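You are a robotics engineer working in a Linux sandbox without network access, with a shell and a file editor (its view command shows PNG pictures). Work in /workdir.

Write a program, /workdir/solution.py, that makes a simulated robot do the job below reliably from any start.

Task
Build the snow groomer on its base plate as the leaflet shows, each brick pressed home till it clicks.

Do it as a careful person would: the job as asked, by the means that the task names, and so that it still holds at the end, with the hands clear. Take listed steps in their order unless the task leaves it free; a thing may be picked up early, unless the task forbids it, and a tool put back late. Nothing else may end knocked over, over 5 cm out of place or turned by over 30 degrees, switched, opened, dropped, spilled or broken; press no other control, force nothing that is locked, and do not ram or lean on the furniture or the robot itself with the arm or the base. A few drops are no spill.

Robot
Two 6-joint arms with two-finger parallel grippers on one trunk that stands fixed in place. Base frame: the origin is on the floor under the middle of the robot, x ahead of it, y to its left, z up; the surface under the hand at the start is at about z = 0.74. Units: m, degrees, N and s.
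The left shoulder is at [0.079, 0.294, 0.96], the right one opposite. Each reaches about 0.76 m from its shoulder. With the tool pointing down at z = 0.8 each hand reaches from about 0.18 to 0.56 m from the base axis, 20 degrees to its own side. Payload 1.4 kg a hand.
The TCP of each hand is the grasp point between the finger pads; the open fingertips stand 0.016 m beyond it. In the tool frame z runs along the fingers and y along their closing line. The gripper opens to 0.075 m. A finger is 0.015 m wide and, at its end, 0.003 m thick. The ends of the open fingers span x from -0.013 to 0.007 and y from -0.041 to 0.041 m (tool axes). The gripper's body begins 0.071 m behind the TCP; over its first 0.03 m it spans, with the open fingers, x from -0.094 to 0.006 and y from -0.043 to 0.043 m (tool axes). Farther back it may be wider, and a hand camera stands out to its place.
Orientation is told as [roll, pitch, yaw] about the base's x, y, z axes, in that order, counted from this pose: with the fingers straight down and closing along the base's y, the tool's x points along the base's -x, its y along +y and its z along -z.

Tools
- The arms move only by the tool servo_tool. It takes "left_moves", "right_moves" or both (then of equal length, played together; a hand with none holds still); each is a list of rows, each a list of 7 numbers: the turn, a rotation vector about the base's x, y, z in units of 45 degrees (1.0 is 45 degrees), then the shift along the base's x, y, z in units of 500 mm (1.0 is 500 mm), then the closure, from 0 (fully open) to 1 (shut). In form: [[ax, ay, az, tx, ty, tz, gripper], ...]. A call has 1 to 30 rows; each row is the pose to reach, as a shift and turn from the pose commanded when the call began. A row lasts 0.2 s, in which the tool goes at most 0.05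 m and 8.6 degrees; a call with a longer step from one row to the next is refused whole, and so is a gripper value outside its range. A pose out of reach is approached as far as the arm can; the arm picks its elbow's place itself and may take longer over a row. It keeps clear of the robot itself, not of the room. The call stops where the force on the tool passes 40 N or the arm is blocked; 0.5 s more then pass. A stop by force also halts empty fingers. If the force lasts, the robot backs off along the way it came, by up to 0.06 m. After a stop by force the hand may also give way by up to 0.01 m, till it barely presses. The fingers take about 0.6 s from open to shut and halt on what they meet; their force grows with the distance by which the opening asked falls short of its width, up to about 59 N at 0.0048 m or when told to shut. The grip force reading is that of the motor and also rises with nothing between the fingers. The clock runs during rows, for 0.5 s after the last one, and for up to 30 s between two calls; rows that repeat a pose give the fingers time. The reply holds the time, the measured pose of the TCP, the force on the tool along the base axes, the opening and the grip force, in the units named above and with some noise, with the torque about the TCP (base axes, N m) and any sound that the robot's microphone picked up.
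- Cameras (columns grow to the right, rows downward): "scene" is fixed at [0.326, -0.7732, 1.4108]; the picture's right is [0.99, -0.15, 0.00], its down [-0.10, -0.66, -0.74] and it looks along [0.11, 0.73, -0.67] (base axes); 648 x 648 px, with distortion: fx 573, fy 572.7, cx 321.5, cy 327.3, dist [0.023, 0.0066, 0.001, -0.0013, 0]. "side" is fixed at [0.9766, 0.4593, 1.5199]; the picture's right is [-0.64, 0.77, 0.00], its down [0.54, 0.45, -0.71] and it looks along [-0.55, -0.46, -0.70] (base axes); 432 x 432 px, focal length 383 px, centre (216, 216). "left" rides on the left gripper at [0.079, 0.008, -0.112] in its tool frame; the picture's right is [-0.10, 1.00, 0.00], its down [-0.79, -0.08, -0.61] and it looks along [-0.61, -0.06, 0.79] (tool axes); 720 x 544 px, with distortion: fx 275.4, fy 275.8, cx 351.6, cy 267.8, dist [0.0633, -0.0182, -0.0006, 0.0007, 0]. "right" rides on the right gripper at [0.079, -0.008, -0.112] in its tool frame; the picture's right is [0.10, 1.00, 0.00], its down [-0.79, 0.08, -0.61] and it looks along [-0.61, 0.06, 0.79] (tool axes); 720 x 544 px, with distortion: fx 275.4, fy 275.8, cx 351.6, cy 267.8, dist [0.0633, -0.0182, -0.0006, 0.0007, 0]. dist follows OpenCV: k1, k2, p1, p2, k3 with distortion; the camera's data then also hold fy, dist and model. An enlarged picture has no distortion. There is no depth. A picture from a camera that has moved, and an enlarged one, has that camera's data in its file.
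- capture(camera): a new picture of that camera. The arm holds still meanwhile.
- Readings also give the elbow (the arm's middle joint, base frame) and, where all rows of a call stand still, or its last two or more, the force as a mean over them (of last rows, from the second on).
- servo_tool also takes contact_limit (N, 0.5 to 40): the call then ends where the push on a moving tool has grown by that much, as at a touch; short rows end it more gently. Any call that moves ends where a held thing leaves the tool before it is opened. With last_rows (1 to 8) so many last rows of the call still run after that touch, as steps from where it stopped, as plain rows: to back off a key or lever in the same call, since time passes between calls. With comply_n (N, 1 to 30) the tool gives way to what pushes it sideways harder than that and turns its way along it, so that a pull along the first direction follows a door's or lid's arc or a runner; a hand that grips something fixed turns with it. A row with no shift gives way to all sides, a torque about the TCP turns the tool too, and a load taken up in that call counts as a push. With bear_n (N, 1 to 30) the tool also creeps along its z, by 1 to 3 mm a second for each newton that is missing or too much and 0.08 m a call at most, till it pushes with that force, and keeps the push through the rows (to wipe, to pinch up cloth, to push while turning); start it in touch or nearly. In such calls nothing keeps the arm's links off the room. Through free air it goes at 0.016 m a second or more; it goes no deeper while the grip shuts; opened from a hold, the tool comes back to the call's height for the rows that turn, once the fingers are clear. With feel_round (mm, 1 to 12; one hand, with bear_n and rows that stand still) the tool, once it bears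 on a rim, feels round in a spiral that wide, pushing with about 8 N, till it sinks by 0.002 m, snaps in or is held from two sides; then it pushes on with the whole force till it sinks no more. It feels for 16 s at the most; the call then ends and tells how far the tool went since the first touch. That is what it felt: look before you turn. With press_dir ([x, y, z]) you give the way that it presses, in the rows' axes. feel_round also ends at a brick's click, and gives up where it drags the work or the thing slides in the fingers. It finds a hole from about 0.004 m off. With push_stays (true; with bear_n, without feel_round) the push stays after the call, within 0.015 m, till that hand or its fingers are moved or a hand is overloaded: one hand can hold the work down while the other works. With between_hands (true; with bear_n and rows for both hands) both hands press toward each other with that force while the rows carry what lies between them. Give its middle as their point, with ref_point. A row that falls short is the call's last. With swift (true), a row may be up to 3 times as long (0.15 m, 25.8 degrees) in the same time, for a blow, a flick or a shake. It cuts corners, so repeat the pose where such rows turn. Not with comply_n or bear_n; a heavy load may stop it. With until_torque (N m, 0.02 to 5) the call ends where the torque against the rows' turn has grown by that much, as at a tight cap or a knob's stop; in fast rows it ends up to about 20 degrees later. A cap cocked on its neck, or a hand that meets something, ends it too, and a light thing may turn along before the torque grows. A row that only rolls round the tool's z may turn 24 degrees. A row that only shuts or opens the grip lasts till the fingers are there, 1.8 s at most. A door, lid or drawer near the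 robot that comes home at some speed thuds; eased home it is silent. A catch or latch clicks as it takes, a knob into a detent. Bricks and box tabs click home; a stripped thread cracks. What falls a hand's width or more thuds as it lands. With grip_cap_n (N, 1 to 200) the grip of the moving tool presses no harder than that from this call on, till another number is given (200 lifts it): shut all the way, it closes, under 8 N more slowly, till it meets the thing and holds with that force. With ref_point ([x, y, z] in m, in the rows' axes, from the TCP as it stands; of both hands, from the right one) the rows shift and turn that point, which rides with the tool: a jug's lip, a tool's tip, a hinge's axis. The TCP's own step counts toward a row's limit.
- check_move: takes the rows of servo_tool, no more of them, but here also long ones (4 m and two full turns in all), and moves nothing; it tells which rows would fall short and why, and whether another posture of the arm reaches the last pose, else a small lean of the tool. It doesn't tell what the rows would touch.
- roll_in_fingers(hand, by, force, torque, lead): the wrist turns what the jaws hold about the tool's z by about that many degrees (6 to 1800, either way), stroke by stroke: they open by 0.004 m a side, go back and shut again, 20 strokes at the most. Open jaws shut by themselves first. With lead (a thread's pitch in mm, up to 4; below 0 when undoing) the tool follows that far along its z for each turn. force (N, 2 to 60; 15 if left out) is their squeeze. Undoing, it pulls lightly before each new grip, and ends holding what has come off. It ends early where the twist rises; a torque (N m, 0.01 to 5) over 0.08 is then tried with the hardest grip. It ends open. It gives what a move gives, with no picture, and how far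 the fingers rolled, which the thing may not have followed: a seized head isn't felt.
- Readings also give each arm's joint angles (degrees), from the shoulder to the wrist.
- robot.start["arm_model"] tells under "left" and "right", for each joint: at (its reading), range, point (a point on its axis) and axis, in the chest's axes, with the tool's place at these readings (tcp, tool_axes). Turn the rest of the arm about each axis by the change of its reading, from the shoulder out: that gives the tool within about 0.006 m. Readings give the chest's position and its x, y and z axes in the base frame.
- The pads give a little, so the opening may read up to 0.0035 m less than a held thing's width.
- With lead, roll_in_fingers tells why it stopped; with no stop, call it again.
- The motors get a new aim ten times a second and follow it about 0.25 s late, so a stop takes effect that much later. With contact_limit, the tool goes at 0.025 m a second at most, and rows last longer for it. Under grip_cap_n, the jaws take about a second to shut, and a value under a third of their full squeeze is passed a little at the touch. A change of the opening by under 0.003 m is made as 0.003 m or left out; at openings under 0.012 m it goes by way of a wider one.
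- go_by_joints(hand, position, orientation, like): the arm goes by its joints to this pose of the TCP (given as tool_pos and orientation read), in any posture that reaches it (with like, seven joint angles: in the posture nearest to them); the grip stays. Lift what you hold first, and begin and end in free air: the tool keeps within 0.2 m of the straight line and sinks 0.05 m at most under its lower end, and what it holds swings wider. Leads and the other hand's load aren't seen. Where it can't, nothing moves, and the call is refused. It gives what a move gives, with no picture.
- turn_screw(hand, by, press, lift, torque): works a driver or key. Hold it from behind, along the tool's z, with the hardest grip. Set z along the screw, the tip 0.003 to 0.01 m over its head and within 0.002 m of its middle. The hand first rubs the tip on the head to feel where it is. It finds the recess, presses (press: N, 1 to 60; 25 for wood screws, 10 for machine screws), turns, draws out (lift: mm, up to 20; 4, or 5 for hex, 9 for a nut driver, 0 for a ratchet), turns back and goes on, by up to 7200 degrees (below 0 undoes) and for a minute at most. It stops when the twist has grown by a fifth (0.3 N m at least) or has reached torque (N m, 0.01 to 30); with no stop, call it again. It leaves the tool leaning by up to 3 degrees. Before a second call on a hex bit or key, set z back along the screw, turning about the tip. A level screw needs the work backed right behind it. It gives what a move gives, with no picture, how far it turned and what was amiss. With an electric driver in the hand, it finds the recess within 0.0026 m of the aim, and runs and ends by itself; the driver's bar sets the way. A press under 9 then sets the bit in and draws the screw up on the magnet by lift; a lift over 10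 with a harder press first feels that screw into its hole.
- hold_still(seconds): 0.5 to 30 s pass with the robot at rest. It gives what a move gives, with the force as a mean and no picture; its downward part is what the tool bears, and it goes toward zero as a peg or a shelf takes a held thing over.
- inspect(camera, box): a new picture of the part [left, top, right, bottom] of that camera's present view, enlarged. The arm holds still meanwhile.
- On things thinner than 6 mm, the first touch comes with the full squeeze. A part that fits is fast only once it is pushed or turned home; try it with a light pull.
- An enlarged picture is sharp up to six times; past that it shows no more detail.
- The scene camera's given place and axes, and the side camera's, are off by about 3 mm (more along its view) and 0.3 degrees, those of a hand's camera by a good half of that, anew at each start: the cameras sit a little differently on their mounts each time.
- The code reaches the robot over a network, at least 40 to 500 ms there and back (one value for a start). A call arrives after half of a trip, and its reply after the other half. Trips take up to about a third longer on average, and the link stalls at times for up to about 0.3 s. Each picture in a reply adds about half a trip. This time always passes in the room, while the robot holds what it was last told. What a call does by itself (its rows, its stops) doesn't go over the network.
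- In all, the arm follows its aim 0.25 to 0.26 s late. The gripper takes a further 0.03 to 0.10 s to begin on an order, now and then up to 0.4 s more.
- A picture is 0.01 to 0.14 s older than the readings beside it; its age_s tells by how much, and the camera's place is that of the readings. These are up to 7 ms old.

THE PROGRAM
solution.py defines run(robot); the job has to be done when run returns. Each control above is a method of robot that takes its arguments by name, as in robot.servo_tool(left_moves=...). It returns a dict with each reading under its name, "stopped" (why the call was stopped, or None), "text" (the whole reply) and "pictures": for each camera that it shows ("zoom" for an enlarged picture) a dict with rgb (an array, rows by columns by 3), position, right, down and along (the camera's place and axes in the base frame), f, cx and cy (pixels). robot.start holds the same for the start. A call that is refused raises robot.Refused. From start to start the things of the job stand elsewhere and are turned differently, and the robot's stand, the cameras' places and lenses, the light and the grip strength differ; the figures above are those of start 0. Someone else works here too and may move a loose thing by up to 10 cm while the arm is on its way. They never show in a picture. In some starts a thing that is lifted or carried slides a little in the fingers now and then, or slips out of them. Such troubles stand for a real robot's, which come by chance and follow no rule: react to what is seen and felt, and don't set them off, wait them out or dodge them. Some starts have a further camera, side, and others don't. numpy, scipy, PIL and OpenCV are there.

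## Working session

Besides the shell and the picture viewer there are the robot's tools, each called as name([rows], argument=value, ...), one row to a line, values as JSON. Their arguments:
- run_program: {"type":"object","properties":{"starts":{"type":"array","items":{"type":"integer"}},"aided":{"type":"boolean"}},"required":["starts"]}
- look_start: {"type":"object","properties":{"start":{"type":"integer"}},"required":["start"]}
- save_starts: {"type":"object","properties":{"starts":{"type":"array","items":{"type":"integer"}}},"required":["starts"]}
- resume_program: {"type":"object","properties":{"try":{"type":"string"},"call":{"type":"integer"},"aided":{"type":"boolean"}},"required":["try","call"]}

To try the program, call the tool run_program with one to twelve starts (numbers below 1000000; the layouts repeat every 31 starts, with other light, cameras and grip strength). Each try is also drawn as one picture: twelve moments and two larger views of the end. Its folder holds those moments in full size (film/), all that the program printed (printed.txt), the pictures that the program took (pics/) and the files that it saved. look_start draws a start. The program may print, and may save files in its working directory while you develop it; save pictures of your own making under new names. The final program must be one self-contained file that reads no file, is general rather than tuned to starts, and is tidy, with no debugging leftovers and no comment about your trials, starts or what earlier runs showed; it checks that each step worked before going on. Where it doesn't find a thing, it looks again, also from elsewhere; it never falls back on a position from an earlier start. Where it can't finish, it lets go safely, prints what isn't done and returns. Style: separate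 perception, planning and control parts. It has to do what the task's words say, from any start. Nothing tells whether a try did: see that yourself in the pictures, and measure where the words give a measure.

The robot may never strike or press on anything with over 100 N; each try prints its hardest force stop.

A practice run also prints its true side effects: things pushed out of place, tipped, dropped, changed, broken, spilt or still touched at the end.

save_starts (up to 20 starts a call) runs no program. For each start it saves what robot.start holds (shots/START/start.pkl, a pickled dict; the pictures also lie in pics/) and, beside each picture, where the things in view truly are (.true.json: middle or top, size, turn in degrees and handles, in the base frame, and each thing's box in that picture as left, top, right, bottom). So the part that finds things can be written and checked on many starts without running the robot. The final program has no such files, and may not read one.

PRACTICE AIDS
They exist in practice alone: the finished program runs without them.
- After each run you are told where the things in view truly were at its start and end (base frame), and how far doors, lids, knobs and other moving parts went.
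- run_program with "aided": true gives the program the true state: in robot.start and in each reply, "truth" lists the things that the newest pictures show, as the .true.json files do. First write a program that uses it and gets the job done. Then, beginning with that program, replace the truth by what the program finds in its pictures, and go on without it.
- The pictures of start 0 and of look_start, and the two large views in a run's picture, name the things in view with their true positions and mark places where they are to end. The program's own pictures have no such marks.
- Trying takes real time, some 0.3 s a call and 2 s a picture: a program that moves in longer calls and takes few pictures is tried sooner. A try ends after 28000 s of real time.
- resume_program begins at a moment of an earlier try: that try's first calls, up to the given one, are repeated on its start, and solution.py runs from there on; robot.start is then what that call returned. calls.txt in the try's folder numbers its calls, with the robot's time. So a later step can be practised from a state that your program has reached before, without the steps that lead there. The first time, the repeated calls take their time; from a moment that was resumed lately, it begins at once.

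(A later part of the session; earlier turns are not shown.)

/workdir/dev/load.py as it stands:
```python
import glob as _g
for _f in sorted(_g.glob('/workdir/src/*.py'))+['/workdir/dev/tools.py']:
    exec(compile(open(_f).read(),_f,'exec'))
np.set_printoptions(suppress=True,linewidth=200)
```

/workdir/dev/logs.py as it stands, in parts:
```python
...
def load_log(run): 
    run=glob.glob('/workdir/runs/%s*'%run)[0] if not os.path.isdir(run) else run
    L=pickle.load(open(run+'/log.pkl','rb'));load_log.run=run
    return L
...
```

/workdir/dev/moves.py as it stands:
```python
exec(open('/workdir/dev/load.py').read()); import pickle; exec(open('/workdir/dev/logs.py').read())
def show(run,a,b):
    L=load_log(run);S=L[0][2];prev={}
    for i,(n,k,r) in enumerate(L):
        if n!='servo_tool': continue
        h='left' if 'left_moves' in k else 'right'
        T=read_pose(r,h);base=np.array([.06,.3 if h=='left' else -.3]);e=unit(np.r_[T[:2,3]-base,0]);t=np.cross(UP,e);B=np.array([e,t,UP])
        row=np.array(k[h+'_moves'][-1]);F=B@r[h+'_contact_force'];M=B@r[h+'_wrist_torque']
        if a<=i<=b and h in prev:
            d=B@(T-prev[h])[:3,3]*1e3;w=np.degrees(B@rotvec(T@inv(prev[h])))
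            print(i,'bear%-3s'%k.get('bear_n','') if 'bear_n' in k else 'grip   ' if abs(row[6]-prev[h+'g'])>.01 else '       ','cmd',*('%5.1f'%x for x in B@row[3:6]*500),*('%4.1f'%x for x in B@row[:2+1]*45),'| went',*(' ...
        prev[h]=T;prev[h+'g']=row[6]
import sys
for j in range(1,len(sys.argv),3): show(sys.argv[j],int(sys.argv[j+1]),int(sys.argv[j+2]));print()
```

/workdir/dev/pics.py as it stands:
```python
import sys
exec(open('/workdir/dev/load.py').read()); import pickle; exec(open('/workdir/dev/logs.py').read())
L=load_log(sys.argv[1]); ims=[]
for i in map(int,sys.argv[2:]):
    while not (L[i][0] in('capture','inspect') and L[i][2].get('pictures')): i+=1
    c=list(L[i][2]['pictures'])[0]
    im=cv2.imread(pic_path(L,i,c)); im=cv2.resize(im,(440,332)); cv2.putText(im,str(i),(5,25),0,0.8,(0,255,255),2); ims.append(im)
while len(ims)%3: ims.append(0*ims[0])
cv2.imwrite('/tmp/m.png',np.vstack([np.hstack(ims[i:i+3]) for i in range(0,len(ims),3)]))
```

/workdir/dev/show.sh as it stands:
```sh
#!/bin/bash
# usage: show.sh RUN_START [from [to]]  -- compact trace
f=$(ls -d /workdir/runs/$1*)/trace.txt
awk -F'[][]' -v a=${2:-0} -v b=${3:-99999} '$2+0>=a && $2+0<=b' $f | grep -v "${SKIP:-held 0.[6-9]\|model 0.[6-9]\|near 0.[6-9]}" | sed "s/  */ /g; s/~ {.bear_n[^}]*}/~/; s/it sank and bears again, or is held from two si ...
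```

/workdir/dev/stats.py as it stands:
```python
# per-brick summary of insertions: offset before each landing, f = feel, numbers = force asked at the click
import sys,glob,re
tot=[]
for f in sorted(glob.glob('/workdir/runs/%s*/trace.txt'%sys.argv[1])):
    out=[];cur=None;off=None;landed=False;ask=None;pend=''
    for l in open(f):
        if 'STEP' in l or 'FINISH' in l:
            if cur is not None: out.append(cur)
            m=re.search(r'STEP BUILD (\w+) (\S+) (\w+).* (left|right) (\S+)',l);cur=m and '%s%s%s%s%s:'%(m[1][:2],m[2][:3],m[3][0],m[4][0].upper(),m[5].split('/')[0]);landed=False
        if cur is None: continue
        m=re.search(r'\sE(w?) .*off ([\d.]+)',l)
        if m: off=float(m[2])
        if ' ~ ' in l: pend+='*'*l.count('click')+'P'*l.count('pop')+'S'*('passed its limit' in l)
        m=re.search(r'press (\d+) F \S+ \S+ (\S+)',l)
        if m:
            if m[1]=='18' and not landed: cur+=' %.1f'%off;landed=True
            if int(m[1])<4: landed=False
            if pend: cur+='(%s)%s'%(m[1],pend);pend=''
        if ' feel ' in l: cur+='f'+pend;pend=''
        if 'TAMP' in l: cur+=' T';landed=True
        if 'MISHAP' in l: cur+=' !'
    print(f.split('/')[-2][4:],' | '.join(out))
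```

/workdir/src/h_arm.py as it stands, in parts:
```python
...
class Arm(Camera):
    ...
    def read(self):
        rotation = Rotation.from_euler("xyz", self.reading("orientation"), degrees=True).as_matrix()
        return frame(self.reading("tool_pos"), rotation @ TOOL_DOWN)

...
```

```bash
cd /workdir; sed -i 's/if int(m\[1\])<4: landed=False/if int(m[1])<=4: landed=False/' dev/stats.py; python3 dev/stats.py 027; grep -h END runs/027*/trace.txt
```

```text
start124 gr2x4bL0: 0.1(30)* | ye2x4sL0: 1.4(46)S T(18)* | bl2x2sL0: 0.4(18)* | bl2x2sR10: 0.7(18)*(4)P T(4)* | bl2x4bL0: 1.3(36)* | bl2x4bL0: 1.4 1.5(36)*(11)P(4)* | ye1x2bL0: 1.9(18)* | ye1x2bL0: 2.2 3.0(18)* | re2x6bR0: 1.3 0.6 1.2 0.2(30)* | re2x6bL10: 2.4 0.2(36)* | wh2x4bL0: 1.3 1.0 0.4 ! T T T T T T(46)S T(46)S T(46)S T(46)S T(46)S T(46)S T(46)S T(46)S T(46)S T(46)S T(46)S T(46)S T(46)S T(46)S T(46)S T(46)S T(46)S T(46)S | re2x4pR0: 1.6 ! T T T T T T(46)S T(46)S T(46)S T(46)S T(46)S T(46)S T(46)S T(46)S T(46)S T(46)S T(46)S T(46)S T(46)S T(46)S | re2x4sR20: ! | re2x4sL-10: ! | re2x4sL0: ! | re2x4sL10: ! | re2x4sL0: ! | re2x4sL10: ! | re2x4sL-10: ! | re2x4sL0: ! | re2x4sL20: ! | re2x4sL-20: ! | re2x4sL20: ! | re2x4sL-10: ! | re2x4sL10: ! | re2x4sL0: ! | re2x4sL20: ! | re2x4sL-20: ! | re2x4sL20: !
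start125 gr2x4bR0: 1.0(30)* | ye2x4sR20: ! | ye2x4sR10: 0.5 1.5(36)* | bl2x2sR-10: 1.1(36)* | bl2x2sR0: 0.1(18)* | bl2x4bR0: 0.4(36)* | bl2x4bR0: 0.5(36)* | ye1x2bR10: 1.2(18)* | ye1x2bR0: 1.7(18)* | re2x6bR10: 0.7(46)S T(46)S T(46)S T(18)* | re2x6bR0: !
start126 gr2x4bL10: 0.7(30)* | ye2x4sR-10: 0.6(4)* | bl2x2sR10: 0.2 1.2 2.5 0.4 2.7 2.8 1.3 2.5 1.3 ! | bl2x2sR0: 2.2(46)S T(4)* | bl2x2sR10: 1.1 0.8 0.9(18)* | bl2x4bR-10: 0.4 0.7 0.9 1.1(30)* | bl2x4bR-10: 0.7(30)* | ye1x2bR0: 1.0 1.9 1.4(18)* | ye1x2bR0: 0.5(18)* | re2x6bR0: 0.6(30)* | re2x6bL-10: ! | re2x6bL-10: 1.7 0.8(30)* | wh2x4bR0: 1.0(18)* | re2x4pR10: 1.7(30)* | re2x4sR20: 0.6 2.4 0.6 0.5 1.1 1.9 0.2 2.2 2.5(30)* | grroubR0: 0.7 0.9(18)* | orroubR0: 0.6(18)*
start127 gr2x4bL0: 0.9(30)* | ye2x4sR0: 1.3 1.5(36)* | bl2x2sR0: 0.8(46)S T(30)* | bl2x2sR0: 1.5 0.9 0.5(18)* | bl2x4bL20: 1.8 2.0(30)* | bl2x4bR0: 1.0(46)S T(18)* | ye1x2bR0: 1.0(18)* | ye1x2bR10: 0.9 0.9 0.6 1.8 0.5(36)* | re2x6bR0: 0.5(30)* | re2x6bR0: 0.8(30)* | wh2x4bR0: 1.3(30)* | re2x4pR20: 0.5(30)* | re2x4sR20: 0.5(30)* | grroubR0: 1.1 0.2(30)* | orroubR0: 1.9(30)*
start128 gr2x4bR0: 0.1(30)* | ye2x4sR0: 0.7(36)* | bl2x2sR0: 0.9(30)* | bl2x2sR0: 0.6(30)* | bl2x4bR0: 0.6(36)* | bl2x4bR0: 1.2(46)S T(4)* | ye1x2bR20: 0.5(18)* | ye1x2bR-10: 1.3(18)* | re2x6bR0: 1.4(30)* | re2x6bR0: 1.2(30)* | wh2x4bR0: 0.7(30)* | re2x4pR0: 0.9(30)* | re2x4sR0: 1.8 0.2 ! T(46)S T(46)S T(46)S T(46)S | grroubR0: 0.4 ! T T T T T T(46)S T(46)S T(46)S T(46)S T(46)S T(46)S T(46)S T(46)S T(46)S T(46)S T(46)S T(46)S T(46)S T(46)S T(46)S T(46)S T(46)S | orroubR0: 1.2(18)* T(46)S T(36)S(46)S T(46)S T(46)S T(46)S T T T T T T(46)S T(46)S T(46)S T(46)S T(46)S T(46)S T(46)S T(46)S T(46)S T(46)S
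start129 gr2x4bR0: 0.6(30)* | ye2x4sR0: 1.7 0.9 1.3 1.3(30)* | bl2x2sR0: 1.2 0.7(18)* | bl2x2sR0: 1.4 0.7 0.5 1.1(18)* | bl2x4bR10: 0.9(30)* | bl2x4bR0: 1.7(36)* | ye1x2bR0: 1.7 1.9 1.7 1.1 1.7 1.3 0.6 3.0 1.4 0.5 ! | ye1x2bR0: ! | ye1x2bR10: 0.6 0.4 1.6 2.4(18)* | ye1x2bR-10: 2.0 2.0 0.3 0.9(18)* | re2x6bR0: 0.6(30)* | re2x6bR0: 0.2(30)* | wh2x4bR0: 0.5(30)* | re2x4pR0: 0.8(30)* | re2x4sR0: 0.8(30)* | grroubR0: ! | grroubR0: 0.6 1.0 1.2 0.5 0.7 1.0 0.7(18)* | orroubR0: 3.0(18)*
start130 gr2x4bR10: 2.3 0.2(46)S T(18)* | ye2x4sR-10: 0.8(36)* | bl2x2sR0: 0.8 0.6(18)* | bl2x2sR0: 0.2(46)*S | bl2x4bR0: 0.8(30)* | bl2x4bR0: 0.6(30)* | ye1x2bR0: 2.0 0.7(18)* | ye1x2bR0: 0.7(18)* | re2x6bR0: 1.3(30)* | re2x6bR-10: 2.5(30)* | wh2x4bR0: 0.1 1.1 1.1(30)* | re2x4pR10: 0.7(30)* | re2x4sR0: 0.5(30)* | grroubR-20: 0.8 0.6 1.2 0.8(46)S T T T T | orroubR0: 0.4(18)* T(46)S T(46)S T(46)S T(46)S T(46)S T T T T T(46)S T(46)S T(46)S T(46)S T(46)S T(46)S T(46)S T(46)S T(46)S
start131 gr2x4bL20: 1.1(30)* | ye2x4sR0: 1.0(30)*(5)P T(18)* | bl2x2sR0: 0.7 0.5 0.5 0.5 1.1 1.6 4.1 0.8 1.0 ! | bl2x2sR0: 1.4 1.9 1.7 0.9 2.6 1.6 2.0 0.9(30)* | bl2x2sR10: ! | bl2x2sR10: 1.3 0.5 0.9 1.4 1.3(30)* | bl2x4bL20: 0.8(30)* | bl2x4bR0: 0.5(30)* | ye1x2bR0: 0.2 0.9(18)* | ye1x2bR-10: 2.3(46)*PS T(4)* | re2x6bR0: 1.0(18)* | re2x6bL-10: 0.6 0.3 0.2(30)* | wh2x4bR10: 0.8(18)* | re2x4pR0: 0.9(36)* | re2x4sR0: 1.4(36)* | grroubR0: 0.7 2.2 0.9 1.0 1.2 0.3(18)* | orroubR0: 0.4(18)*
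[1862] END cpu 660 MB 538
[759] END cpu 213 MB 522
[1214] END cpu 449 MB 556
[844] END cpu 304 MB 560
[1242] END cpu 410 MB 558
[1292] END cpu 444 MB 553
[1198] END cpu 454 MB 526
[1252] END cpu 399 MB 571
```

```bash
cd /workdir; grep -n "STEP\|MISHAP" runs/027_start124/trace.txt | grep -A3 "white" | head; grep -n "STEP BUILD red 2x4 slope\|MISHAP" runs/027_start128/trace.txt | head
```

```text
328:[574] STEP BUILD white 2x4 brick left 0/64 cost 0.7 from [0.396 0.427] to [0. 0.] t=913
374:[646] MISHAP the base plate isn't where it was
571:[934] STEP BUILD red 2x4 plate right 0/32 cost 0.5 from [ 0.3   -0.265] to [0. 0.] t=1555
590:[965] MISHAP the base plate isn't where it was
310:[576] STEP BUILD red 2x4 slope right 0/64 cost 0.7 from [ 0.482 -0.554] to [-0.032  0.   ] t=921
338:[623] MISHAP the base plate isn't where it was
406:[729] MISHAP the base plate isn't where it was
```

```bash
cd /workdir; SKIP=zzz dev/show.sh 027_start124 574 668; echo; SKIP=zzz dev/show.sh 027_start128 576 640
```

```text
[574] model 0.76 -0.1 -1.2 0.3 -0.1 0.6 -0.1
[574] DONE short 0 q [45. 51. 60. 57. 90. -1.]
[574] STEP BUILD white 2x4 brick left 0/64 cost 0.7 from [0.396 0.427] to [0. 0.] t=913
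[576] near 0.80 -3.6 -0.2 -1.8 0.2 0.3 -0.0
[578] near 0.80 0.6 -0.8 0.0 0.0 -0.0 -0.2
[580] shut 62.6 -0.1 0.1 -0.3 0.2 0.3 -0.0
[583] held 0.76 -0.4 -0.2 0.3 -0.0 -0.0 0.1
[585] model 0.73 1.0 0.5 0.4 -0.2 0.6 0.2
[585] Ew -4.8 0.6 19.9 0.5 -0.7 -0.8 off 5.18 s 0.76 0.73 F 3.6 -2.5 0.5
[587] E -0.8 -3.4 10.2 -0.2 -0.4 -0.2 off 3.51 s 0.76 0.79 F -4.7 3.4 0.4
[589] E -0.2 1.3 5.2 0.4 -0.3 -0.0 off 1.34 s 0.76 0.78 F 4.5 -4.0 -1.8
[591] press 18 F 1.9 0.7 22.1 T 0.3 0.48 0.01
[592] press 30 F 5.8 -4.1 28.1 T 0.31 0.59 0.04
[593] E 1.3 -0.6 4.3 -0.4 0.2 1.7 off 2.20 s 0.76 0.80 F 5.8 -4.1 28.1
[594] press 4 F -1.1 1.9 5.7 T -0.11 -0.14 0.04
[597] model 0.74 -3.7 7.4 0.6 -0.2 0.7 1.1
[597] Ew 3.1 -1.6 8.5 2.9 0.6 -0.1 off 3.56 s 0.76 0.74 F 4.3 -3.5 -0.7
[598] E 2.9 -1.1 8.0 3.0 0.6 -0.1 off 3.13 s 0.76 0.78 F 4.3 -3.5 -0.7
[600] E -0.4 0.7 6.8 0.6 0.2 -0.4 off 0.98 s 0.76 0.78 F 3.8 -3.0 -0.5
[602] press 18 F -0.6 0.6 19.9 T 0.09 -0.02 0.03
[603] press 30 F 1.9 -0.9 27.4 T 0.42 0.56 -0.06
[604] E -0.1 -1.1 4.1 0.1 -0.2 0.3 off 1.19 s 0.76 0.78 F 1.9 -0.9 27.4
[605] press 4 F 1.6 -0.7 5.8 T -0.02 -0.07 -0.04
[608] model 0.75 -0.2 4.9 0.5 -0.2 0.7 -0.0
[608] Ew 0.6 -3.7 6.9 2.3 -0.7 -0.3 off 3.85 s 0.76 0.75 F 1.3 -1.8 -0.5
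[609] E 0.4 -3.9 7.1 2.2 -0.7 -0.3 off 4.04 s 0.76 0.78 F 1.3 -1.8 -0.5
[611] E -1.9 -1.2 6.9 0.3 -0.1 -0.5 off 2.46 s 0.76 0.77 F 3.7 -2.7 -1.5
[613] E -1.2 -0.9 7.2 0.3 -0.1 -0.5 off 1.71 s 0.76 0.77 F 2.3 -2.0 -1.3
[615] E -1.1 0.6 6.8 0.1 -0.1 -0.7 off 1.58 s 0.76 0.77 F 2.8 -2.2 -1.4
[617] E -0.5 1.1 7.1 -0.2 0.1 -0.3 off 1.25 s 0.76 0.78 F 2.0 -2.4 0.0
[619] E 0.2 -0.2 7.9 -0.4 0.0 -0.3 off 0.37 s 0.76 0.78 F -1.2 0.1 -0.3
[621] press 18 F 0.6 -0.8 21.5 T 0.48 0.27 -0.04
[622] press 30 F 4.1 -3.7 28.7 T 0.5 0.51 -0.03
[623] E 0.8 -1.0 4.6 -0.8 -0.2 0.6 off 1.47 s 0.76 0.78 F 4.1 -3.7 28.7
[624] press 5 F 2.6 -2.1 5.2 T -0.11 -0.16 0.01
[627] model 0.75 1.7 5.6 2.9 -2.1 0.7 -0.2
[627] Ew 0.3 0.1 4.2 4.8 -0.8 0.0 off 0.33 s 0.76 0.75 F 1.0 -1.6 -2.3
[628] E 0.2 0.0 4.2 5.0 -0.8 0.0 off 0.23 s 0.76 0.78 F 1.0 -1.6 -2.3
[630] E 0.1 0.0 3.6 3.2 -0.3 0.1 off 0.20 s 0.76 0.78 F 3.4 -2.2 -1.1
[632] E 0.2 0.0 3.6 2.9 0.0 0.0 off 0.19 s 0.76 0.78 F 4.1 -2.6 -1.1
[634] E 0.2 0.0 3.6 2.8 0.1 0.1 off 0.19 s 0.76 0.77 F 2.7 -2.8 -1.4
[636] E 0.2 0.0 3.6 2.9 0.0 0.1 off 0.19 s 0.76 0.79 F 3.6 -1.3 -1.8
[638] E 0.2 0.0 3.6 2.9 0.0 0.1 off 0.18 s 0.76 0.78 F 1.7 -0.8 -1.4
[640] E 0.1 0.0 3.5 2.5 0.0 0.1 off 0.18 s 0.76 0.78 F 3.3 -2.6 -1.7
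[642] E 0.2 0.0 3.4 2.3 -0.1 0.1 off 0.19 s 0.76 0.78 F 2.2 -2.3 -1.6
[644] press 18 F -0.4 -0.3 9.5 T -0.06 0.03 0.04
[645] press 30 F 2.6 -1.3 24.7 T -0.33 0.11 -0.02
[646] model 0.29 -4.1 50.0 -0.8 17.2 0.1 0.4
[646] MISHAP the base plate isn't where it was
[647] press 18 F 2.0 0.6 23.9 T -0.16 0.15 0.03
[648] press 30 F 3.6 1.7 23.6 T -0.3 0.04 0.02
[649] press 4 F 2.4 0.1 7.6 T 0.04 -0.12 0.02
[650] press 4 F 1.6 -0.3 5.1 T 0.07 -0.08 0.03
[653] model 0.65 1.0 -39.4 1.2 -0.3 0.4 -0.5
[653] DONE short 1 q [ 33. 23. 108. 39. 87. 79.]
[653] TAMP left [-7. -0. 85.] -10/14t
[656] model 0.64 3.1 0.1 0.5 0.1 0.5 0.3
[660] press 18 F -0.9 0.5 1.5 T 0.0 0.02 0.01
[661] press 4 F -1.5 1.5 5.3 T -0.02 -0.05 -0.01
[663] short 1
[663] TAMP left [ 9. -0. 85.] -10/14t
[665] model 0.65 -0.5 0.2 0.4 0.1 0.6 -0.2

[576] model 0.77 1.8 -0.2 0.5 0.0 0.0 0.3
[576] DONE short 0 q [ 6. 47. 64. 65. 88. 17.]
[576] STEP BUILD red 2x4 slope right 0/64 cost 0.7 from [ 0.482 -0.554] to [-0.032 0. ] t=921
[579] near 0.86 2.5 0.7 1.1 0.0 -0.5 0.1
[581] near 0.87 2.2 -0.2 -0.1 0.0 -0.0 -0.2
[583] shut 62.7 1.7 -0.1 -0.1 -0.1 0.3 0.0
[586] held 0.84 0.8 0.4 0.4 -0.1 -0.3 -0.0
[588] model 0.76 -0.6 -1.5 0.2 0.2 -0.0 -0.1
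[588] Ew 2.3 -0.2 43.1 0.1 -0.1 0.4 off 2.44 s 0.84 0.76 F -2.9 0.2 0.0
[590] E 1.8 2.0 36.0 0.1 -0.1 0.2 off 2.72 s 0.84 0.77 F -0.2 0.1 0.8
[592] E 3.2 1.7 6.9 0.2 0.1 -0.1 off 3.67 s 0.84 0.78 F 0.1 0.1 0.7
[594] E 2.2 2.5 5.4 0.2 0.1 -0.2 off 3.44 s 0.84 0.77 F -3.2 0.7 0.7
[596] E -0.2 1.8 5.2 0.2 0.1 -0.2 off 1.84 s 0.84 0.76 F 1.7 -0.2 -0.4
[598] press 18 F 3.5 -2.1 17.7 T -0.15 0.59 0.1
[599] press 30 F 8.0 -0.1 26.6 T -0.13 0.71 0.12
[600] E 0.4 1.1 4.4 0.4 0.1 -1.2 off 1.49 s 0.84 0.77 F 8.0 -0.1 26.6
[601] press 4 F -1.2 -1.2 5.6 T -0.02 -0.19 -0.07
[604] model 0.76 -2.0 13.1 2.6 -0.6 0.5 0.3
[604] Ew 0.3 0.1 4.9 -5.5 -0.9 0.0 off 0.29 s 0.84 0.76 F -0.7 -0.1 -2.6
[605] E 0.2 -0.0 4.8 -5.5 -0.9 -0.0 off 0.24 s 0.84 0.76 F -0.7 -0.1 -2.6
[607] E 0.2 -0.0 4.3 -4.3 -0.9 -0.0 off 0.25 s 0.84 0.78 F 3.2 0.2 -2.4
[609] E 0.2 -0.0 3.6 -2.4 -0.3 -0.1 off 0.21 s 0.84 0.77 F 2.5 -0.9 -2.7
[611] E 0.2 -0.0 3.6 -2.1 -0.0 -0.1 off 0.22 s 0.84 0.77 F 4.0 -0.1 -2.2
[613] E 0.2 -0.1 3.8 -2.5 0.1 -0.1 off 0.23 s 0.84 0.76 F 2.8 -1.4 -2.4
[615] E 0.2 -0.0 3.8 -2.4 0.3 -0.1 off 0.21 s 0.84 0.77 F 3.7 -1.2 -2.9
[617] E 0.2 -0.1 3.8 -2.3 0.3 -0.1 off 0.23 s 0.84 0.77 F 2.0 -1.2 -1.8
[619] E 0.1 -0.0 3.7 -1.9 0.3 -0.2 off 0.21 s 0.84 0.78 F 2.1 -0.1 -1.8
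[621] press 18 F 3.6 -1.9 14.9 T 0.24 0.37 0.08
[622] press 30 F 5.9 -1.3 24.9 T 0.3 0.32 -0.1
[623] model 0.24 -1.3 10.6 -10.5 4.3 0.4 3.9
[623] MISHAP the base plate isn't where it was
[624] press 18 F 4.2 -3.3 21.9 T 0.14 0.33 0.03
[625] press 30 F 7.3 -3.2 36.0 T -0.08 0.73 -0.06
[626] press 12 F 3.7 -1.3 10.4 T -0.1 0.01 0.01
[627] press 4 F 2.0 -1.6 6.6 T -0.09 -0.09 -0.03
[628] ~ {} right hand out of reach, approached as far as the arm can: row 1 (row 1: the arm can't take that pose from thi
[631] model 0.70 3.2 -45.2 0.5 0.2 -0.1 2.0
[631] DONE short 1 q [ -1. 13. 119. 40. 87. 99.]
[631] TAMP right [-25. -0. 85.] -10/14t
[634] model 0.69 -2.3 2.5 -0.4 0.2 -0.1 0.0
[638] press 18 F -0.1 1.6 20.7 T 0.21 -0.13 0.03
[639] press 30 F -0.4 0.8 28.7 T 0.17 -0.22 0.02
[640] press 36 F 0.0 -1.0 30.0 T 0.17 -0.22 -0.02
```

```bash
cd /workdir; python3 dev/pics.py 027_start124 623 627 628 642 646 653; cp /tmp/m.png /tmp/m1.png;  python3 dev/pics.py 027_start128 600 604 605 619 623 631; python3 -c "
import cv2,numpy as np
cv2.imwrite('/tmp/m.png',np.vstack([cv2.imread('/tmp/m1.png'),cv2.imread('/tmp/m.png')]))"; python3 dev/moves.py 027_start124 618 650;  python3 dev/moves.py 027_start128 595 628
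```

```text
618         cmd   0.3   0.2   0.3  0.0 -0.1  0.0 | went   1.1   0.8   1.0  0.1 -0.2  0.1 | F  -1.0  -0.7  -0.3 -0.00 -0.06 -0.02 
620         cmd  -0.1  -0.5  -7.9 -0.0 -0.1 -0.0 | went   0.3  -0.0  -4.2 -0.0 -0.2  0.0 | F   0.6   0.0   2.9  0.06  0.09 -0.04 
621         cmd -12.2   9.2 -15.8  3.3  3.0 -0.2 | went  -1.8   0.4  -2.8  0.1  0.3  0.3 | F   1.0  -0.2  21.5  0.19  0.52 -0.04 
622         cmd -15.5   6.7  -9.4  2.4  3.6 -0.2 | went  -4.7  -0.2  -4.8  0.4  1.2  0.4 | F   5.5  -0.1  28.7  0.05  0.71 -0.03 
624         cmd   1.1 -13.2  22.0 -4.5 -0.4 -0.1 | went  -3.7   0.3   5.1 -0.4  0.7 -0.5 | F   3.3   0.1   5.2  0.02 -0.19  0.01 
625         cmd  -0.1  -0.0   7.0  0.0  0.0  0.0 | went -14.5   1.1   2.7  0.6  3.5 -0.5 | F  -2.0  -0.5  -1.8 -0.04 -0.06  0.05 
626         cmd  14.4  -1.1   4.3 -0.6 -3.5  0.5 | went   9.0   0.6   2.6  0.0 -2.1  0.1 | F   1.8  -0.6  -2.3  0.02  0.07  0.02 
629         cmd  -1.5   0.1   2.3 -0.8 -4.3  0.0 | went  -0.8   0.3   2.5 -0.6 -4.5  0.3 | F   4.0   0.5  -1.1  0.04  0.10  0.01 
631         cmd  -0.9  -0.0   2.4 -0.3 -2.8  0.0 | went  -1.2   0.6   2.4 -0.4 -2.7  0.0 | F   4.8   0.7  -1.1  0.03  0.14  0.02 
633         cmd  -1.0  -0.1   2.4  0.0 -2.5 -0.0 | went  -0.7   0.2   2.8  0.0 -2.8 -0.1 | F   3.9  -0.4  -1.4  0.01  0.08  0.03 
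635         cmd  -1.2  -0.3   2.1 -0.0 -2.5 -0.0 | went  -2.2  -0.5   1.9  0.1 -2.1 -0.0 | F   3.6   1.3  -1.8  0.02  0.07  0.02 
637         cmd  -1.8  -0.5   2.2 -0.0 -2.6  0.0 | went  -2.4  -1.2   1.6 -0.2 -2.5  0.1 | F   1.8   0.5  -1.4 -0.01  0.07  0.00 
639         cmd  -2.3  -0.2   1.8 -0.0 -2.5 -0.0 | went  -2.1  -0.3   1.7  0.0 -2.3 -0.2 | F   4.2   0.2  -1.7  0.02  0.10  0.05 
641         cmd  -2.0  -0.4   1.9 -0.1 -2.2 -0.0 | went  -2.5  -0.3   1.4  0.0 -2.4  0.1 | F   3.2  -0.3  -1.6 -0.00  0.06  0.02 
643         cmd   0.1  -0.2  -3.7 -0.1 -2.1 -0.1 | went   2.6  -0.5  -1.2 -0.6 -2.6 -0.2 | F   3.5  -0.5  -0.5  0.00  0.04  0.00 
644         cmd -42.9   8.2 -26.6  3.5 10.3 -0.1 | went -27.0   4.6 -16.2  1.5  6.3  0.1 | F  -0.1  -0.5   9.5 -0.07 -0.02  0.04 
645         cmd -39.3   8.3 -18.8  3.4  8.9 -0.4 | went  -9.4  -2.2  -7.8 -0.2  1.9  0.3 | F   2.8   0.7  24.7 -0.32 -0.13 -0.02 
647         cmd  11.4  -6.7   6.0 -2.4 -2.6  0.3 | went   1.9  -0.6   2.9 -0.4 -0.2  0.2 | F   1.1   1.8  23.9 -0.22  0.01  0.03 
648         cmd -12.9   0.5  -4.6  0.3  2.9  0.0 | went  -2.7  -0.6  -3.2 -0.2  0.5  0.4 | F   1.6   3.6  23.6 -0.25 -0.16  0.02 
649         cmd  33.2 -11.8  18.3 -4.6 -7.6  0.5 | went   3.0  -2.4   6.8 -0.9 -0.5 -0.5 | F   1.7   1.6   7.6  0.11 -0.06  0.02 
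650         cmd   6.7  -0.6   3.7 -0.3 -1.5  0.1 | went  -1.9   0.1  -0.3 -0.3  0.2 -0.3 | F   1.4   0.8   5.1  0.11 -0.01  0.03 

595         cmd  -0.5   2.7   1.0  0.1 -0.1  0.0 | went   0.3   2.5   0.1  0.0  0.0  0.0 | F   1.7  -0.3  -0.4 -0.02 -0.04  0.02 
597         cmd   0.3   0.3  -5.0  0.1 -0.1  0.1 | went  -0.9   0.7  -1.7  0.3  0.0 -0.1 | F   3.8  -1.0   7.6 -0.10  0.37  0.05 
598         cmd -19.4  -6.0 -12.2 -2.4  4.6  0.2 | went  -3.0  -1.3  -2.5 -0.3  0.6 -0.1 | F   3.3  -2.4  17.7 -0.11  0.60  0.10 
599         cmd -25.8  -6.4 -13.1 -2.6  5.9  0.5 | went  -4.8  -0.7  -5.7 -0.2  1.0 -0.7 | F   8.0  -0.7  26.6 -0.08  0.72  0.12 
601         cmd  12.4  12.4  19.7  4.4 -2.9  0.3 | went  -6.5   2.8   5.5  0.6  1.5  0.8 | F  -1.3  -1.1   5.6 -0.04 -0.19 -0.07 
602         cmd   0.0   0.0   7.0 -0.0 -0.0  0.0 | went  -9.6   0.6   1.8  0.2  2.2  0.4 | F   4.2  -1.0   0.3  0.02 -0.13 -0.03 
603         cmd   9.6  -0.6   5.2 -0.2 -2.2 -0.4 | went   1.5  -0.6   3.1 -0.5 -0.1  0.2 | F  -0.7  -0.0  -2.6  0.08 -0.05 -0.02 
606         cmd  -0.5   0.3   2.8 -0.6 -4.9  0.2 | went  -2.7   0.2   2.8 -0.6 -4.5  0.2 | F   3.2  -0.1  -2.4  0.07  0.02 -0.02 
608         cmd  -1.3   0.2   2.5 -0.2 -3.8  0.1 | went  -2.2  -0.6   2.2 -0.4 -3.5  0.3 | F   2.4  -1.1  -2.7  0.04  0.14 -0.01 
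610         cmd  -1.5   0.5   2.9 -0.2 -2.4  0.0 | went  -2.2   0.5   2.4 -0.3 -2.3 -0.0 | F   4.0  -0.4  -2.2 -0.02  0.04  0.05 
612         cmd  -1.6   0.5   2.6 -0.4 -1.9  0.0 | went  -1.4   0.7   2.9 -0.6 -1.7  0.1 | F   2.7  -1.6  -2.4  0.06  0.07  0.01 
614         cmd  -1.2   0.5   2.6 -0.5 -2.2  0.0 | went  -1.4   0.4   2.2 -0.4 -2.3  0.1 | F   3.6  -1.5  -2.9  0.05  0.06  0.01 
616         cmd  -1.2   0.9   2.4 -0.7 -2.1 -0.0 | went  -1.9   0.7   2.2 -0.5 -1.9  0.1 | F   1.9  -1.4  -1.8  0.06  0.08  0.01 
618         cmd  -1.9   0.9   2.4 -0.7 -2.0 -0.0 | went  -2.2   0.9   2.1 -0.6 -2.1 -0.0 | F   2.1  -0.3  -1.8  0.03  0.07 -0.01 
620         cmd  -0.2   0.3  -4.0 -0.7 -1.6 -0.1 | went   3.4   0.7  -1.8 -1.0 -2.2  0.2 | F   2.3  -0.3  -0.4  0.03  0.06  0.01 
621         cmd -48.1  -3.9 -27.0 -2.1 11.4  0.4 | went -16.1  -1.5 -10.1 -0.0  3.3 -1.0 | F   3.4  -2.2  14.9  0.27  0.35  0.08 
622         cmd -44.7   0.8 -15.9 -0.4 10.1  0.7 | went  -7.4  -0.3  -7.7  0.3  1.9 -1.5 | F   5.8  -1.8  24.9  0.33  0.29 -0.10 
624         cmd   8.7   6.3   5.4  2.4 -1.9 -0.8 | went  -0.7   1.3   1.6  0.5  0.2 -0.1 | F   3.9  -3.7  21.9  0.17  0.32  0.03 
625         cmd -25.9   1.5  -7.6  0.1  5.8  0.3 | went  -9.1   2.9  -4.5  0.8  2.1 -0.0 | F   7.0  -3.9  36.0 -0.01  0.73 -0.06 
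626         cmd  34.1   8.1  17.5  3.5 -7.5 -0.9 | went -14.7  10.6   3.3  2.9  3.6  1.8 | F   3.5  -1.7  10.4 -0.10  0.02  0.01 
627         cmd   8.4   2.6   5.3  1.0 -1.9  0.0 | went  -3.8   2.1   0.4  0.8  0.7  0.9 | F   1.8  -1.8   6.6 -0.10 -0.08 -0.03 
628 grip    cmd   0.0   0.0   0.0  0.0  0.0  0.0 | went   0.4  -0.6  -0.4 -0.1 -0.3 -0.1 | F   1.1  -0.4   0.4 -0.02  0.00  0.00 
```

View /tmp/m.png

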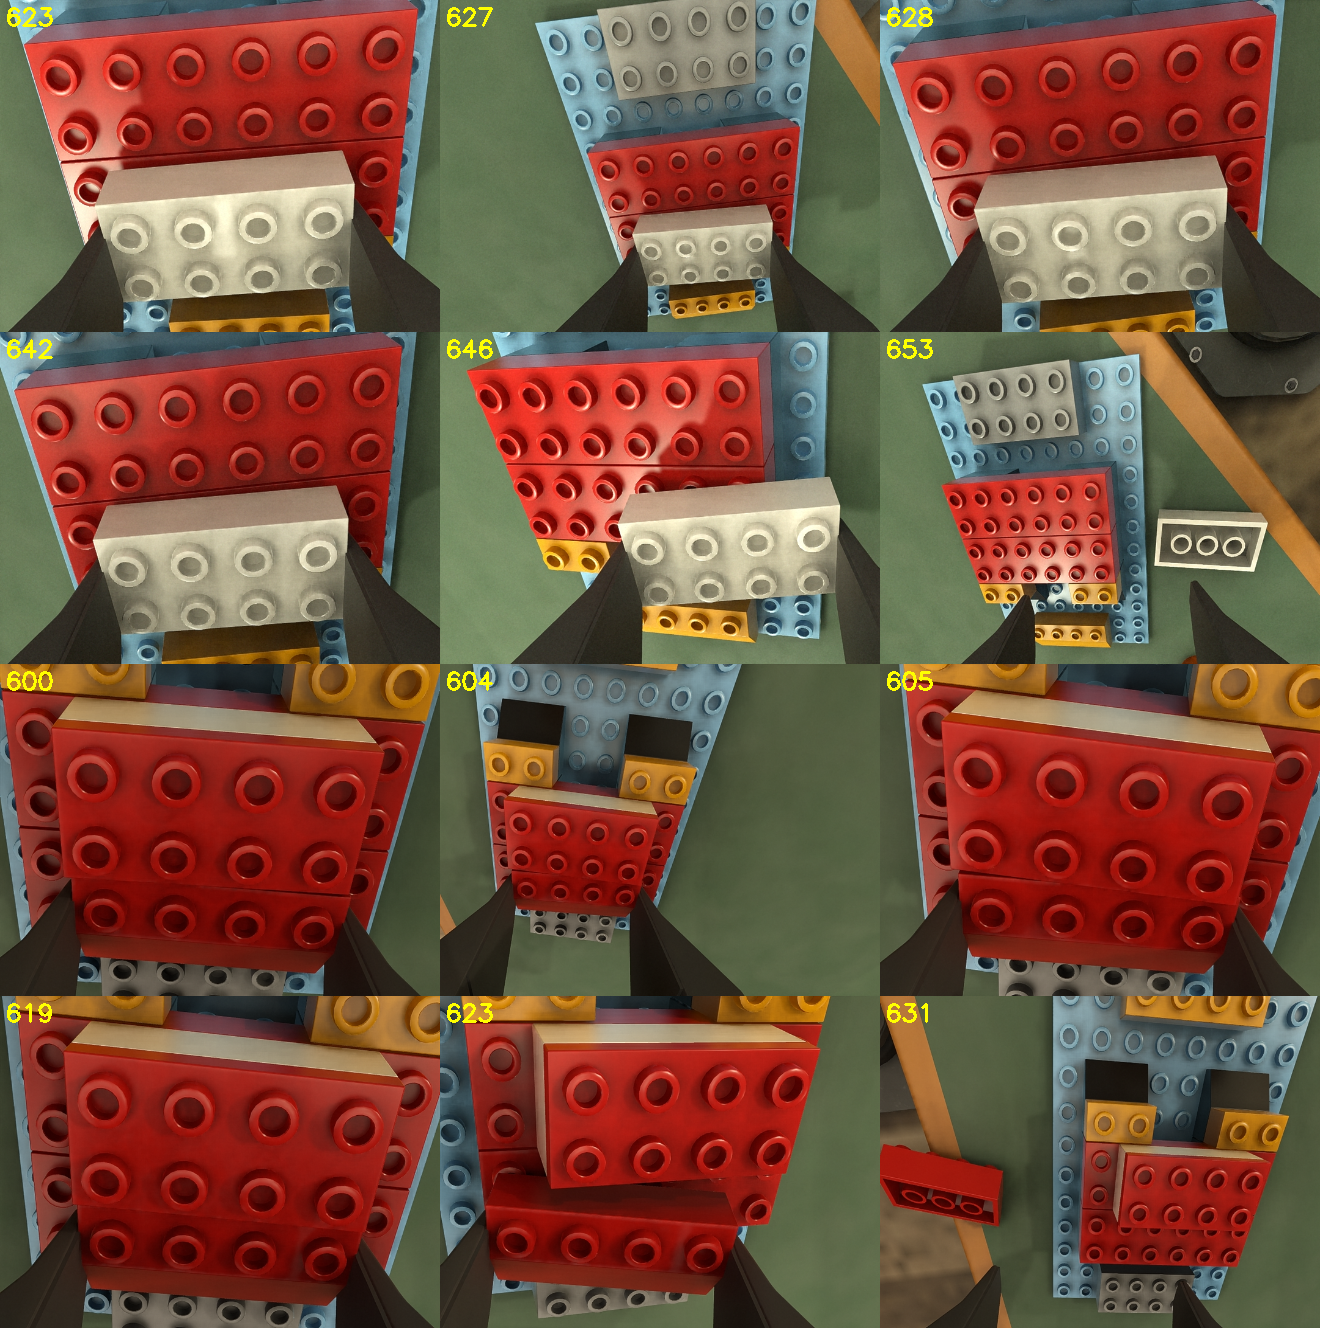

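```bash
cd /workdir; n=$(grep "STEP BUILD red 2x6" runs/027_start125/trace.txt | tail -1 | awk -F'[][]' '{print $2}'); SKIP=zzz dev/show.sh 027_start125 $n $((n+50)); echo; n=$(grep "STEP BUILD grey round" runs/027_start130/trace.txt | tail -1 | awk -F'[][]' '{print $2}'); dev/show.sh 027_start130 $n $((n+125)) | tail -58
```

```text
[622] STEP BUILD red 2x6 brick right 0/25t cost 2.2 from [ 0.41 -0.311] to [-0.032 0. ] t=1090
[625] near 0.86 -0.6 1.9 -0.5 -0.1 0.3 -0.2
[627] near 0.86 -0.3 1.2 -0.2 0.0 0.1 0.2
[629] near 0.83 0.1 -0.6 1.2 0.1 5.8 -0.2
[631] near 0.59 3.9 -0.7 0.4 0.1 1.4 -0.6
[633] near 0.53 -2.5 -1.5 0.3 1.1 0.4 0.1
[635] near 0.55 -0.8 -0.2 -0.5 0.7 1.3 0.0
[637] near 0.54 -1.5 -0.6 -0.9 0.2 1.1 -0.0
[640] MISHAP the right hand shut at 28 mm instead of 25 mm
[642] found | missing 0
[642] STEP relay red 2x6 brick right 0/32 cost 3.7 from [ 0.408 -0.311] to [ 0.41 -0.31] t=1124
[644] near 0.25 3.8 -10.3 -2.3 0.1 0.6 3.5
[644] MISHAP the red 2x6 brick isn't where it was
[647] found | missing 1
[650] found | missing 1
[653] found | missing 1
[655] found | missing 1
[657] found | missing 1
[659] found | missing 1
[661] found | missing 1
[665] found | missing 1
[667] found | missing 1
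[669] found | missing 1

[836] press 30 F 1.7 -1.4 29.4 T 0.18 0.32 0.0
[837] E 0.3 1.2 1.8 0.3 -0.3 -2.1 off 1.27 s 0.56 0.70 F 1.7 -1.4 29.4
[838] press 5 F 2.4 -0.4 4.4 T 0.06 0.07 -0.02
[842] Ew 2.6 1.2 5.4 -0.1 -1.0 -1.3 off 2.83 s 0.56 0.66 F 0.5 0.4 -2.3
[843] E 2.4 1.3 5.7 0.1 -0.9 -1.2 off 2.72 s 0.56 0.69 F 0.5 0.4 -2.3
[845] E 1.3 1.4 6.8 0.3 -0.8 -1.2 off 1.94 s 0.56 0.71 F -2.5 0.1 -1.1
[847] E 0.2 0.6 7.1 0.2 -0.8 -1.1 off 0.64 s 0.56 0.71 F 3.4 0.4 -1.5
[849] E 0.1 0.5 7.1 0.2 -0.8 -1.1 off 0.54 s 0.56 0.71 F 2.4 0.1 -0.5
[851] E -0.4 0.1 7.2 0.2 -0.9 -1.1 off 0.36 s 0.56 0.72 F 2.3 -0.5 0.0
[853] press 18 F 3.0 -1.3 20.7 T 0.14 0.28 0.04
[854] press 30 F 1.9 -1.7 29.6 T 0.16 0.32 -0.01
[855] E 0.5 -1.1 5.3 -1.1 -0.7 -3.0 off 1.20 s 0.56 0.72 F 1.9 -1.7 29.6
[856] press 6 F 3.5 -1.2 6.4 T 0.01 0.04 -0.02
[860] Ew 1.7 -2.7 10.4 -1.2 -1.1 -2.5 off 3.17 s 0.56 0.65 F -0.1 -0.2 -0.2
[861] E 1.8 -3.0 10.5 -1.1 -1.1 -2.5 off 3.50 s 0.56 0.71 F -0.1 -0.2 -0.2
[863] E 0.1 -1.0 9.2 -0.3 -0.4 -2.5 off 1.01 s 0.56 0.71 F 2.2 0.3 -0.4
[865] E -0.7 1.4 10.8 -0.1 -0.2 -2.5 off 1.56 s 0.56 0.69 F -2.1 0.5 0.1
[867] E 0.3 -0.2 9.0 -0.2 -0.3 -2.6 off 0.41 s 0.56 0.71 F 2.6 0.7 -0.8
[869] press 18 F -0.6 0.6 18.6 T 0.0 0.19 -0.01
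[870] press 30 F 1.9 0.6 27.9 T 0.19 0.33 0.02
[871] E 0.7 0.6 1.7 -0.8 -0.6 -4.3 off 0.92 s 0.56 0.71 F 1.9 0.6 27.9
[872] press 4 F 4.5 -0.2 6.4 T 0.01 0.04 -0.04
[875] Ew 4.4 2.2 3.6 -0.2 -1.5 -3.4 off 4.94 s 0.56 0.68 F 2.7 -1.2 -0.1
[876] E 4.5 1.9 3.6 -0.2 -1.5 -3.4 off 4.84 s 0.56 0.72 F 2.7 -1.2 -0.1
[878] E 3.5 1.2 5.6 0.1 -0.9 -3.4 off 3.69 s 0.56 0.70 F 2.3 -0.5 -0.5
[880] E 1.3 0.0 6.6 0.3 -0.8 -3.1 off 1.29 s 0.56 0.72 F 4.7 -0.2 -1.4
[882] E 0.6 -0.0 6.5 0.4 -0.7 -3.0 off 0.58 s 0.56 0.71 F 2.2 0.1 0.0
[884] press 18 F 2.9 -0.6 17.1 T 0.07 0.22 0.02
[885] press 30 F 1.8 -1.0 28.4 T 0.3 0.33 -0.02
[887] E 0.2 2.5 1.2 1.5 0.2 -3.8 off 2.48 s 0.60 0.73 F 1.8 -1.0 28.4
[888] press 4 F 1.7 -1.5 6.6 T -0.03 -0.01 0.01
[891] Ew 3.4 2.8 4.9 1.3 -1.0 -3.1 off 4.41 s 0.60 0.66 F -0.6 0.4 -0.2
[892] E 3.5 2.5 4.7 1.4 -0.9 -3.1 off 4.28 s 0.60 0.71 F -0.6 0.4 -0.2
[894] E 2.4 2.1 6.2 0.9 -0.6 -2.6 off 3.18 s 0.60 0.71 F -4.1 0.9 0.2
[896] E 0.8 1.0 6.4 0.5 -0.2 -2.8 off 1.30 s 0.60 0.70 F 0.3 -0.3 1.0
[898] E 0.7 0.3 6.2 0.4 -0.2 -2.7 off 0.73 s 0.60 0.69 F 2.0 -0.4 0.7
[900] E 0.8 -0.9 5.2 0.3 -0.2 -2.6 off 1.23 s 0.60 0.70 F 0.5 -1.8 1.1
[902] press 18 F 3.5 -2.7 18.7 T 0.1 0.22 0.05
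[903] press 30 F 2.4 -2.2 28.8 T 0.21 0.31 0.04
[904] E 1.0 -0.7 4.7 -1.0 -0.1 -4.4 off 1.18 s 0.60 0.70 F 2.4 -2.2 28.8
[905] press 5 F 2.3 -0.2 4.5 T 0.0 0.05 0.0
[908] Ew 3.1 0.4 8.5 -1.1 -0.8 -3.5 off 3.15 s 0.60 0.67 F -0.4 0.6 -0.7
[909] E 3.1 0.2 8.6 -1.0 -0.7 -3.5 off 3.09 s 0.60 0.71 F -0.4 0.6 -0.7
[911] E 2.7 -0.5 9.0 -0.2 -0.3 -3.5 off 2.75 s 0.60 0.70 F 5.1 0.2 -1.3
[913] E 1.9 -0.6 9.0 -0.2 -0.2 -3.4 off 1.98 s 0.60 0.70 F -1.8 -0.6 -1.0
[915] E 1.0 -0.5 9.4 -0.1 -0.1 -3.3 off 1.11 s 0.60 0.71 F -1.7 -0.6 -0.4
[917] press 18 F -1.0 -1.0 17.7 T 0.0 0.02 0.0
[918] press 30 F 2.5 -0.4 29.7 T 0.1 0.08 -0.02
[919] E 0.4 1.3 1.4 0.6 0.1 -3.8 off 1.34 s 0.60 0.70 F 2.5 -0.4 29.7
[920] press 6 F 4.1 -0.9 7.9 T -0.03 0.0 -0.01
[921] press 4 F -2.4 -1.1 2.5 T -0.01 -0.03 -0.03
[924] Ew 2.6 2.4 6.4 0.8 -1.1 -3.4 off 3.57 s 0.60 0.68 F 2.8 -0.4 0.0
[925] E 2.7 2.1 6.3 0.8 -1.0 -3.4 off 3.40 s 0.60 0.70 F 2.8 -0.4 0.0
[927] E 0.1 0.8 8.1 0.3 -0.2 -3.6 off 0.85 s 0.60 0.69 F 0.3 -0.1 0.1
[929] press 18 F 1.1 -0.9 18.6 T -0.01 -0.01 -0.01
[930] press 30 F -0.4 0.5 30.2 T 0.01 0.1 0.01
[931] E 0.5 0.4 1.5 -0.0 0.1 -4.3 off 0.66 s 0.60 0.71 F -0.4 0.5 30.2
[932] press 36 F 1.9 -1.3 33.0 T 0.26 0.27 -0.02
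```

```bash
cd /workdir; cat > /tmp/t3.py <<'E'
exec(open('/workdir/dev/load.py').read()); exec(open('/workdir/dev/logs.py').read())
L=load_log('027_start130')
for i,x in enumerate(L):
    if x[2].get('stopped') and 'limit' in x[2]['stopped']:
        print(i,x[2]['stopped']);print([l for l in x[2]['text'].split('\n') if not l.startswith(('left_','chest'))]);break
E
python3 /tmp/t3.py; cat dev/moves.py
```

```text
122 stopped in row 4 (right hand): the force on the tool passed its limit at 42 N (the readings are from after the stop); the commanded pose is now the measured one
['time_s: 253.4', 'right_tool_pos: [0.5271, -0.196, 0.768]', 'right_orientation: [1.6, -8.5, 60.0]', 'right_contact_force: [-4.9, -1.3, 14.4]', 'right_wrist_torque: [0.08, -0.29, 0.04]', 'right_opening: 0.0307', 'right_grasp_force: 52.8', 'right_joint angles: [13.8, 60.2, 0.0, 61.6, 53.4, 82.7, -46.0]', 'right_elbow: [0.3018, -0.2409, 1.0912]', "right joints allow a turn about the tool's z of: [170.0, -70.0]", 'stops so far: 1, the hardest at 42 N', 'stopped in row 4 (right hand): the force on the tool passed its limit at 42 N (the readings are from after the stop); the commanded pose is now the measured one']
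exec(open('/workdir/dev/load.py').read()); import pickle; exec(open('/workdir/dev/logs.py').read())
def show(run,a,b):
    L=load_log(run);S=L[0][2];prev={}
    for i,(n,k,r) in enumerate(L):
        if n!='servo_tool': continue
        h='left' if 'left_moves' in k else 'right'
        T=read_pose(r,h);base=np.array([.06,.3 if h=='left' else -.3]);e=unit(np.r_[T[:2,3]-base,0]);t=np.cross(UP,e);B=np.array([e,t,UP])
        row=np.array(k[h+'_moves'][-1]);F=B@r[h+'_contact_force'];M=B@r[h+'_wrist_torque']
        if a<=i<=b and h in prev:
            d=B@(T-prev[h])[:3,3]*1e3;w=np.degrees(B@rotvec(T@inv(prev[h])))
            print(i,'bear%-3s'%k.get('bear_n','') if 'bear_n' in k else 'grip   ' if abs(row[6]-prev[h+'g'])>.01 else '       ','cmd',*('%5.1f'%x for x in B@row[3:6]*500),*('%4.1f'%x for x in B@row[:2+1]*45),'| went',*('%5.1f'%x for x in d),*('%4.1f'%x for x in w),'| F',*('%5.1f'%x for x in F),*('%5.2f'%x for x in M),str(r.get('heard',''))[:20])
        prev[h]=T;prev[h+'g']=row[6]
import sys
for j in range(1,len(sys.argv),3): show(sys.argv[j],int(sys.argv[j+1]),int(sys.argv[j+2]));print()
```

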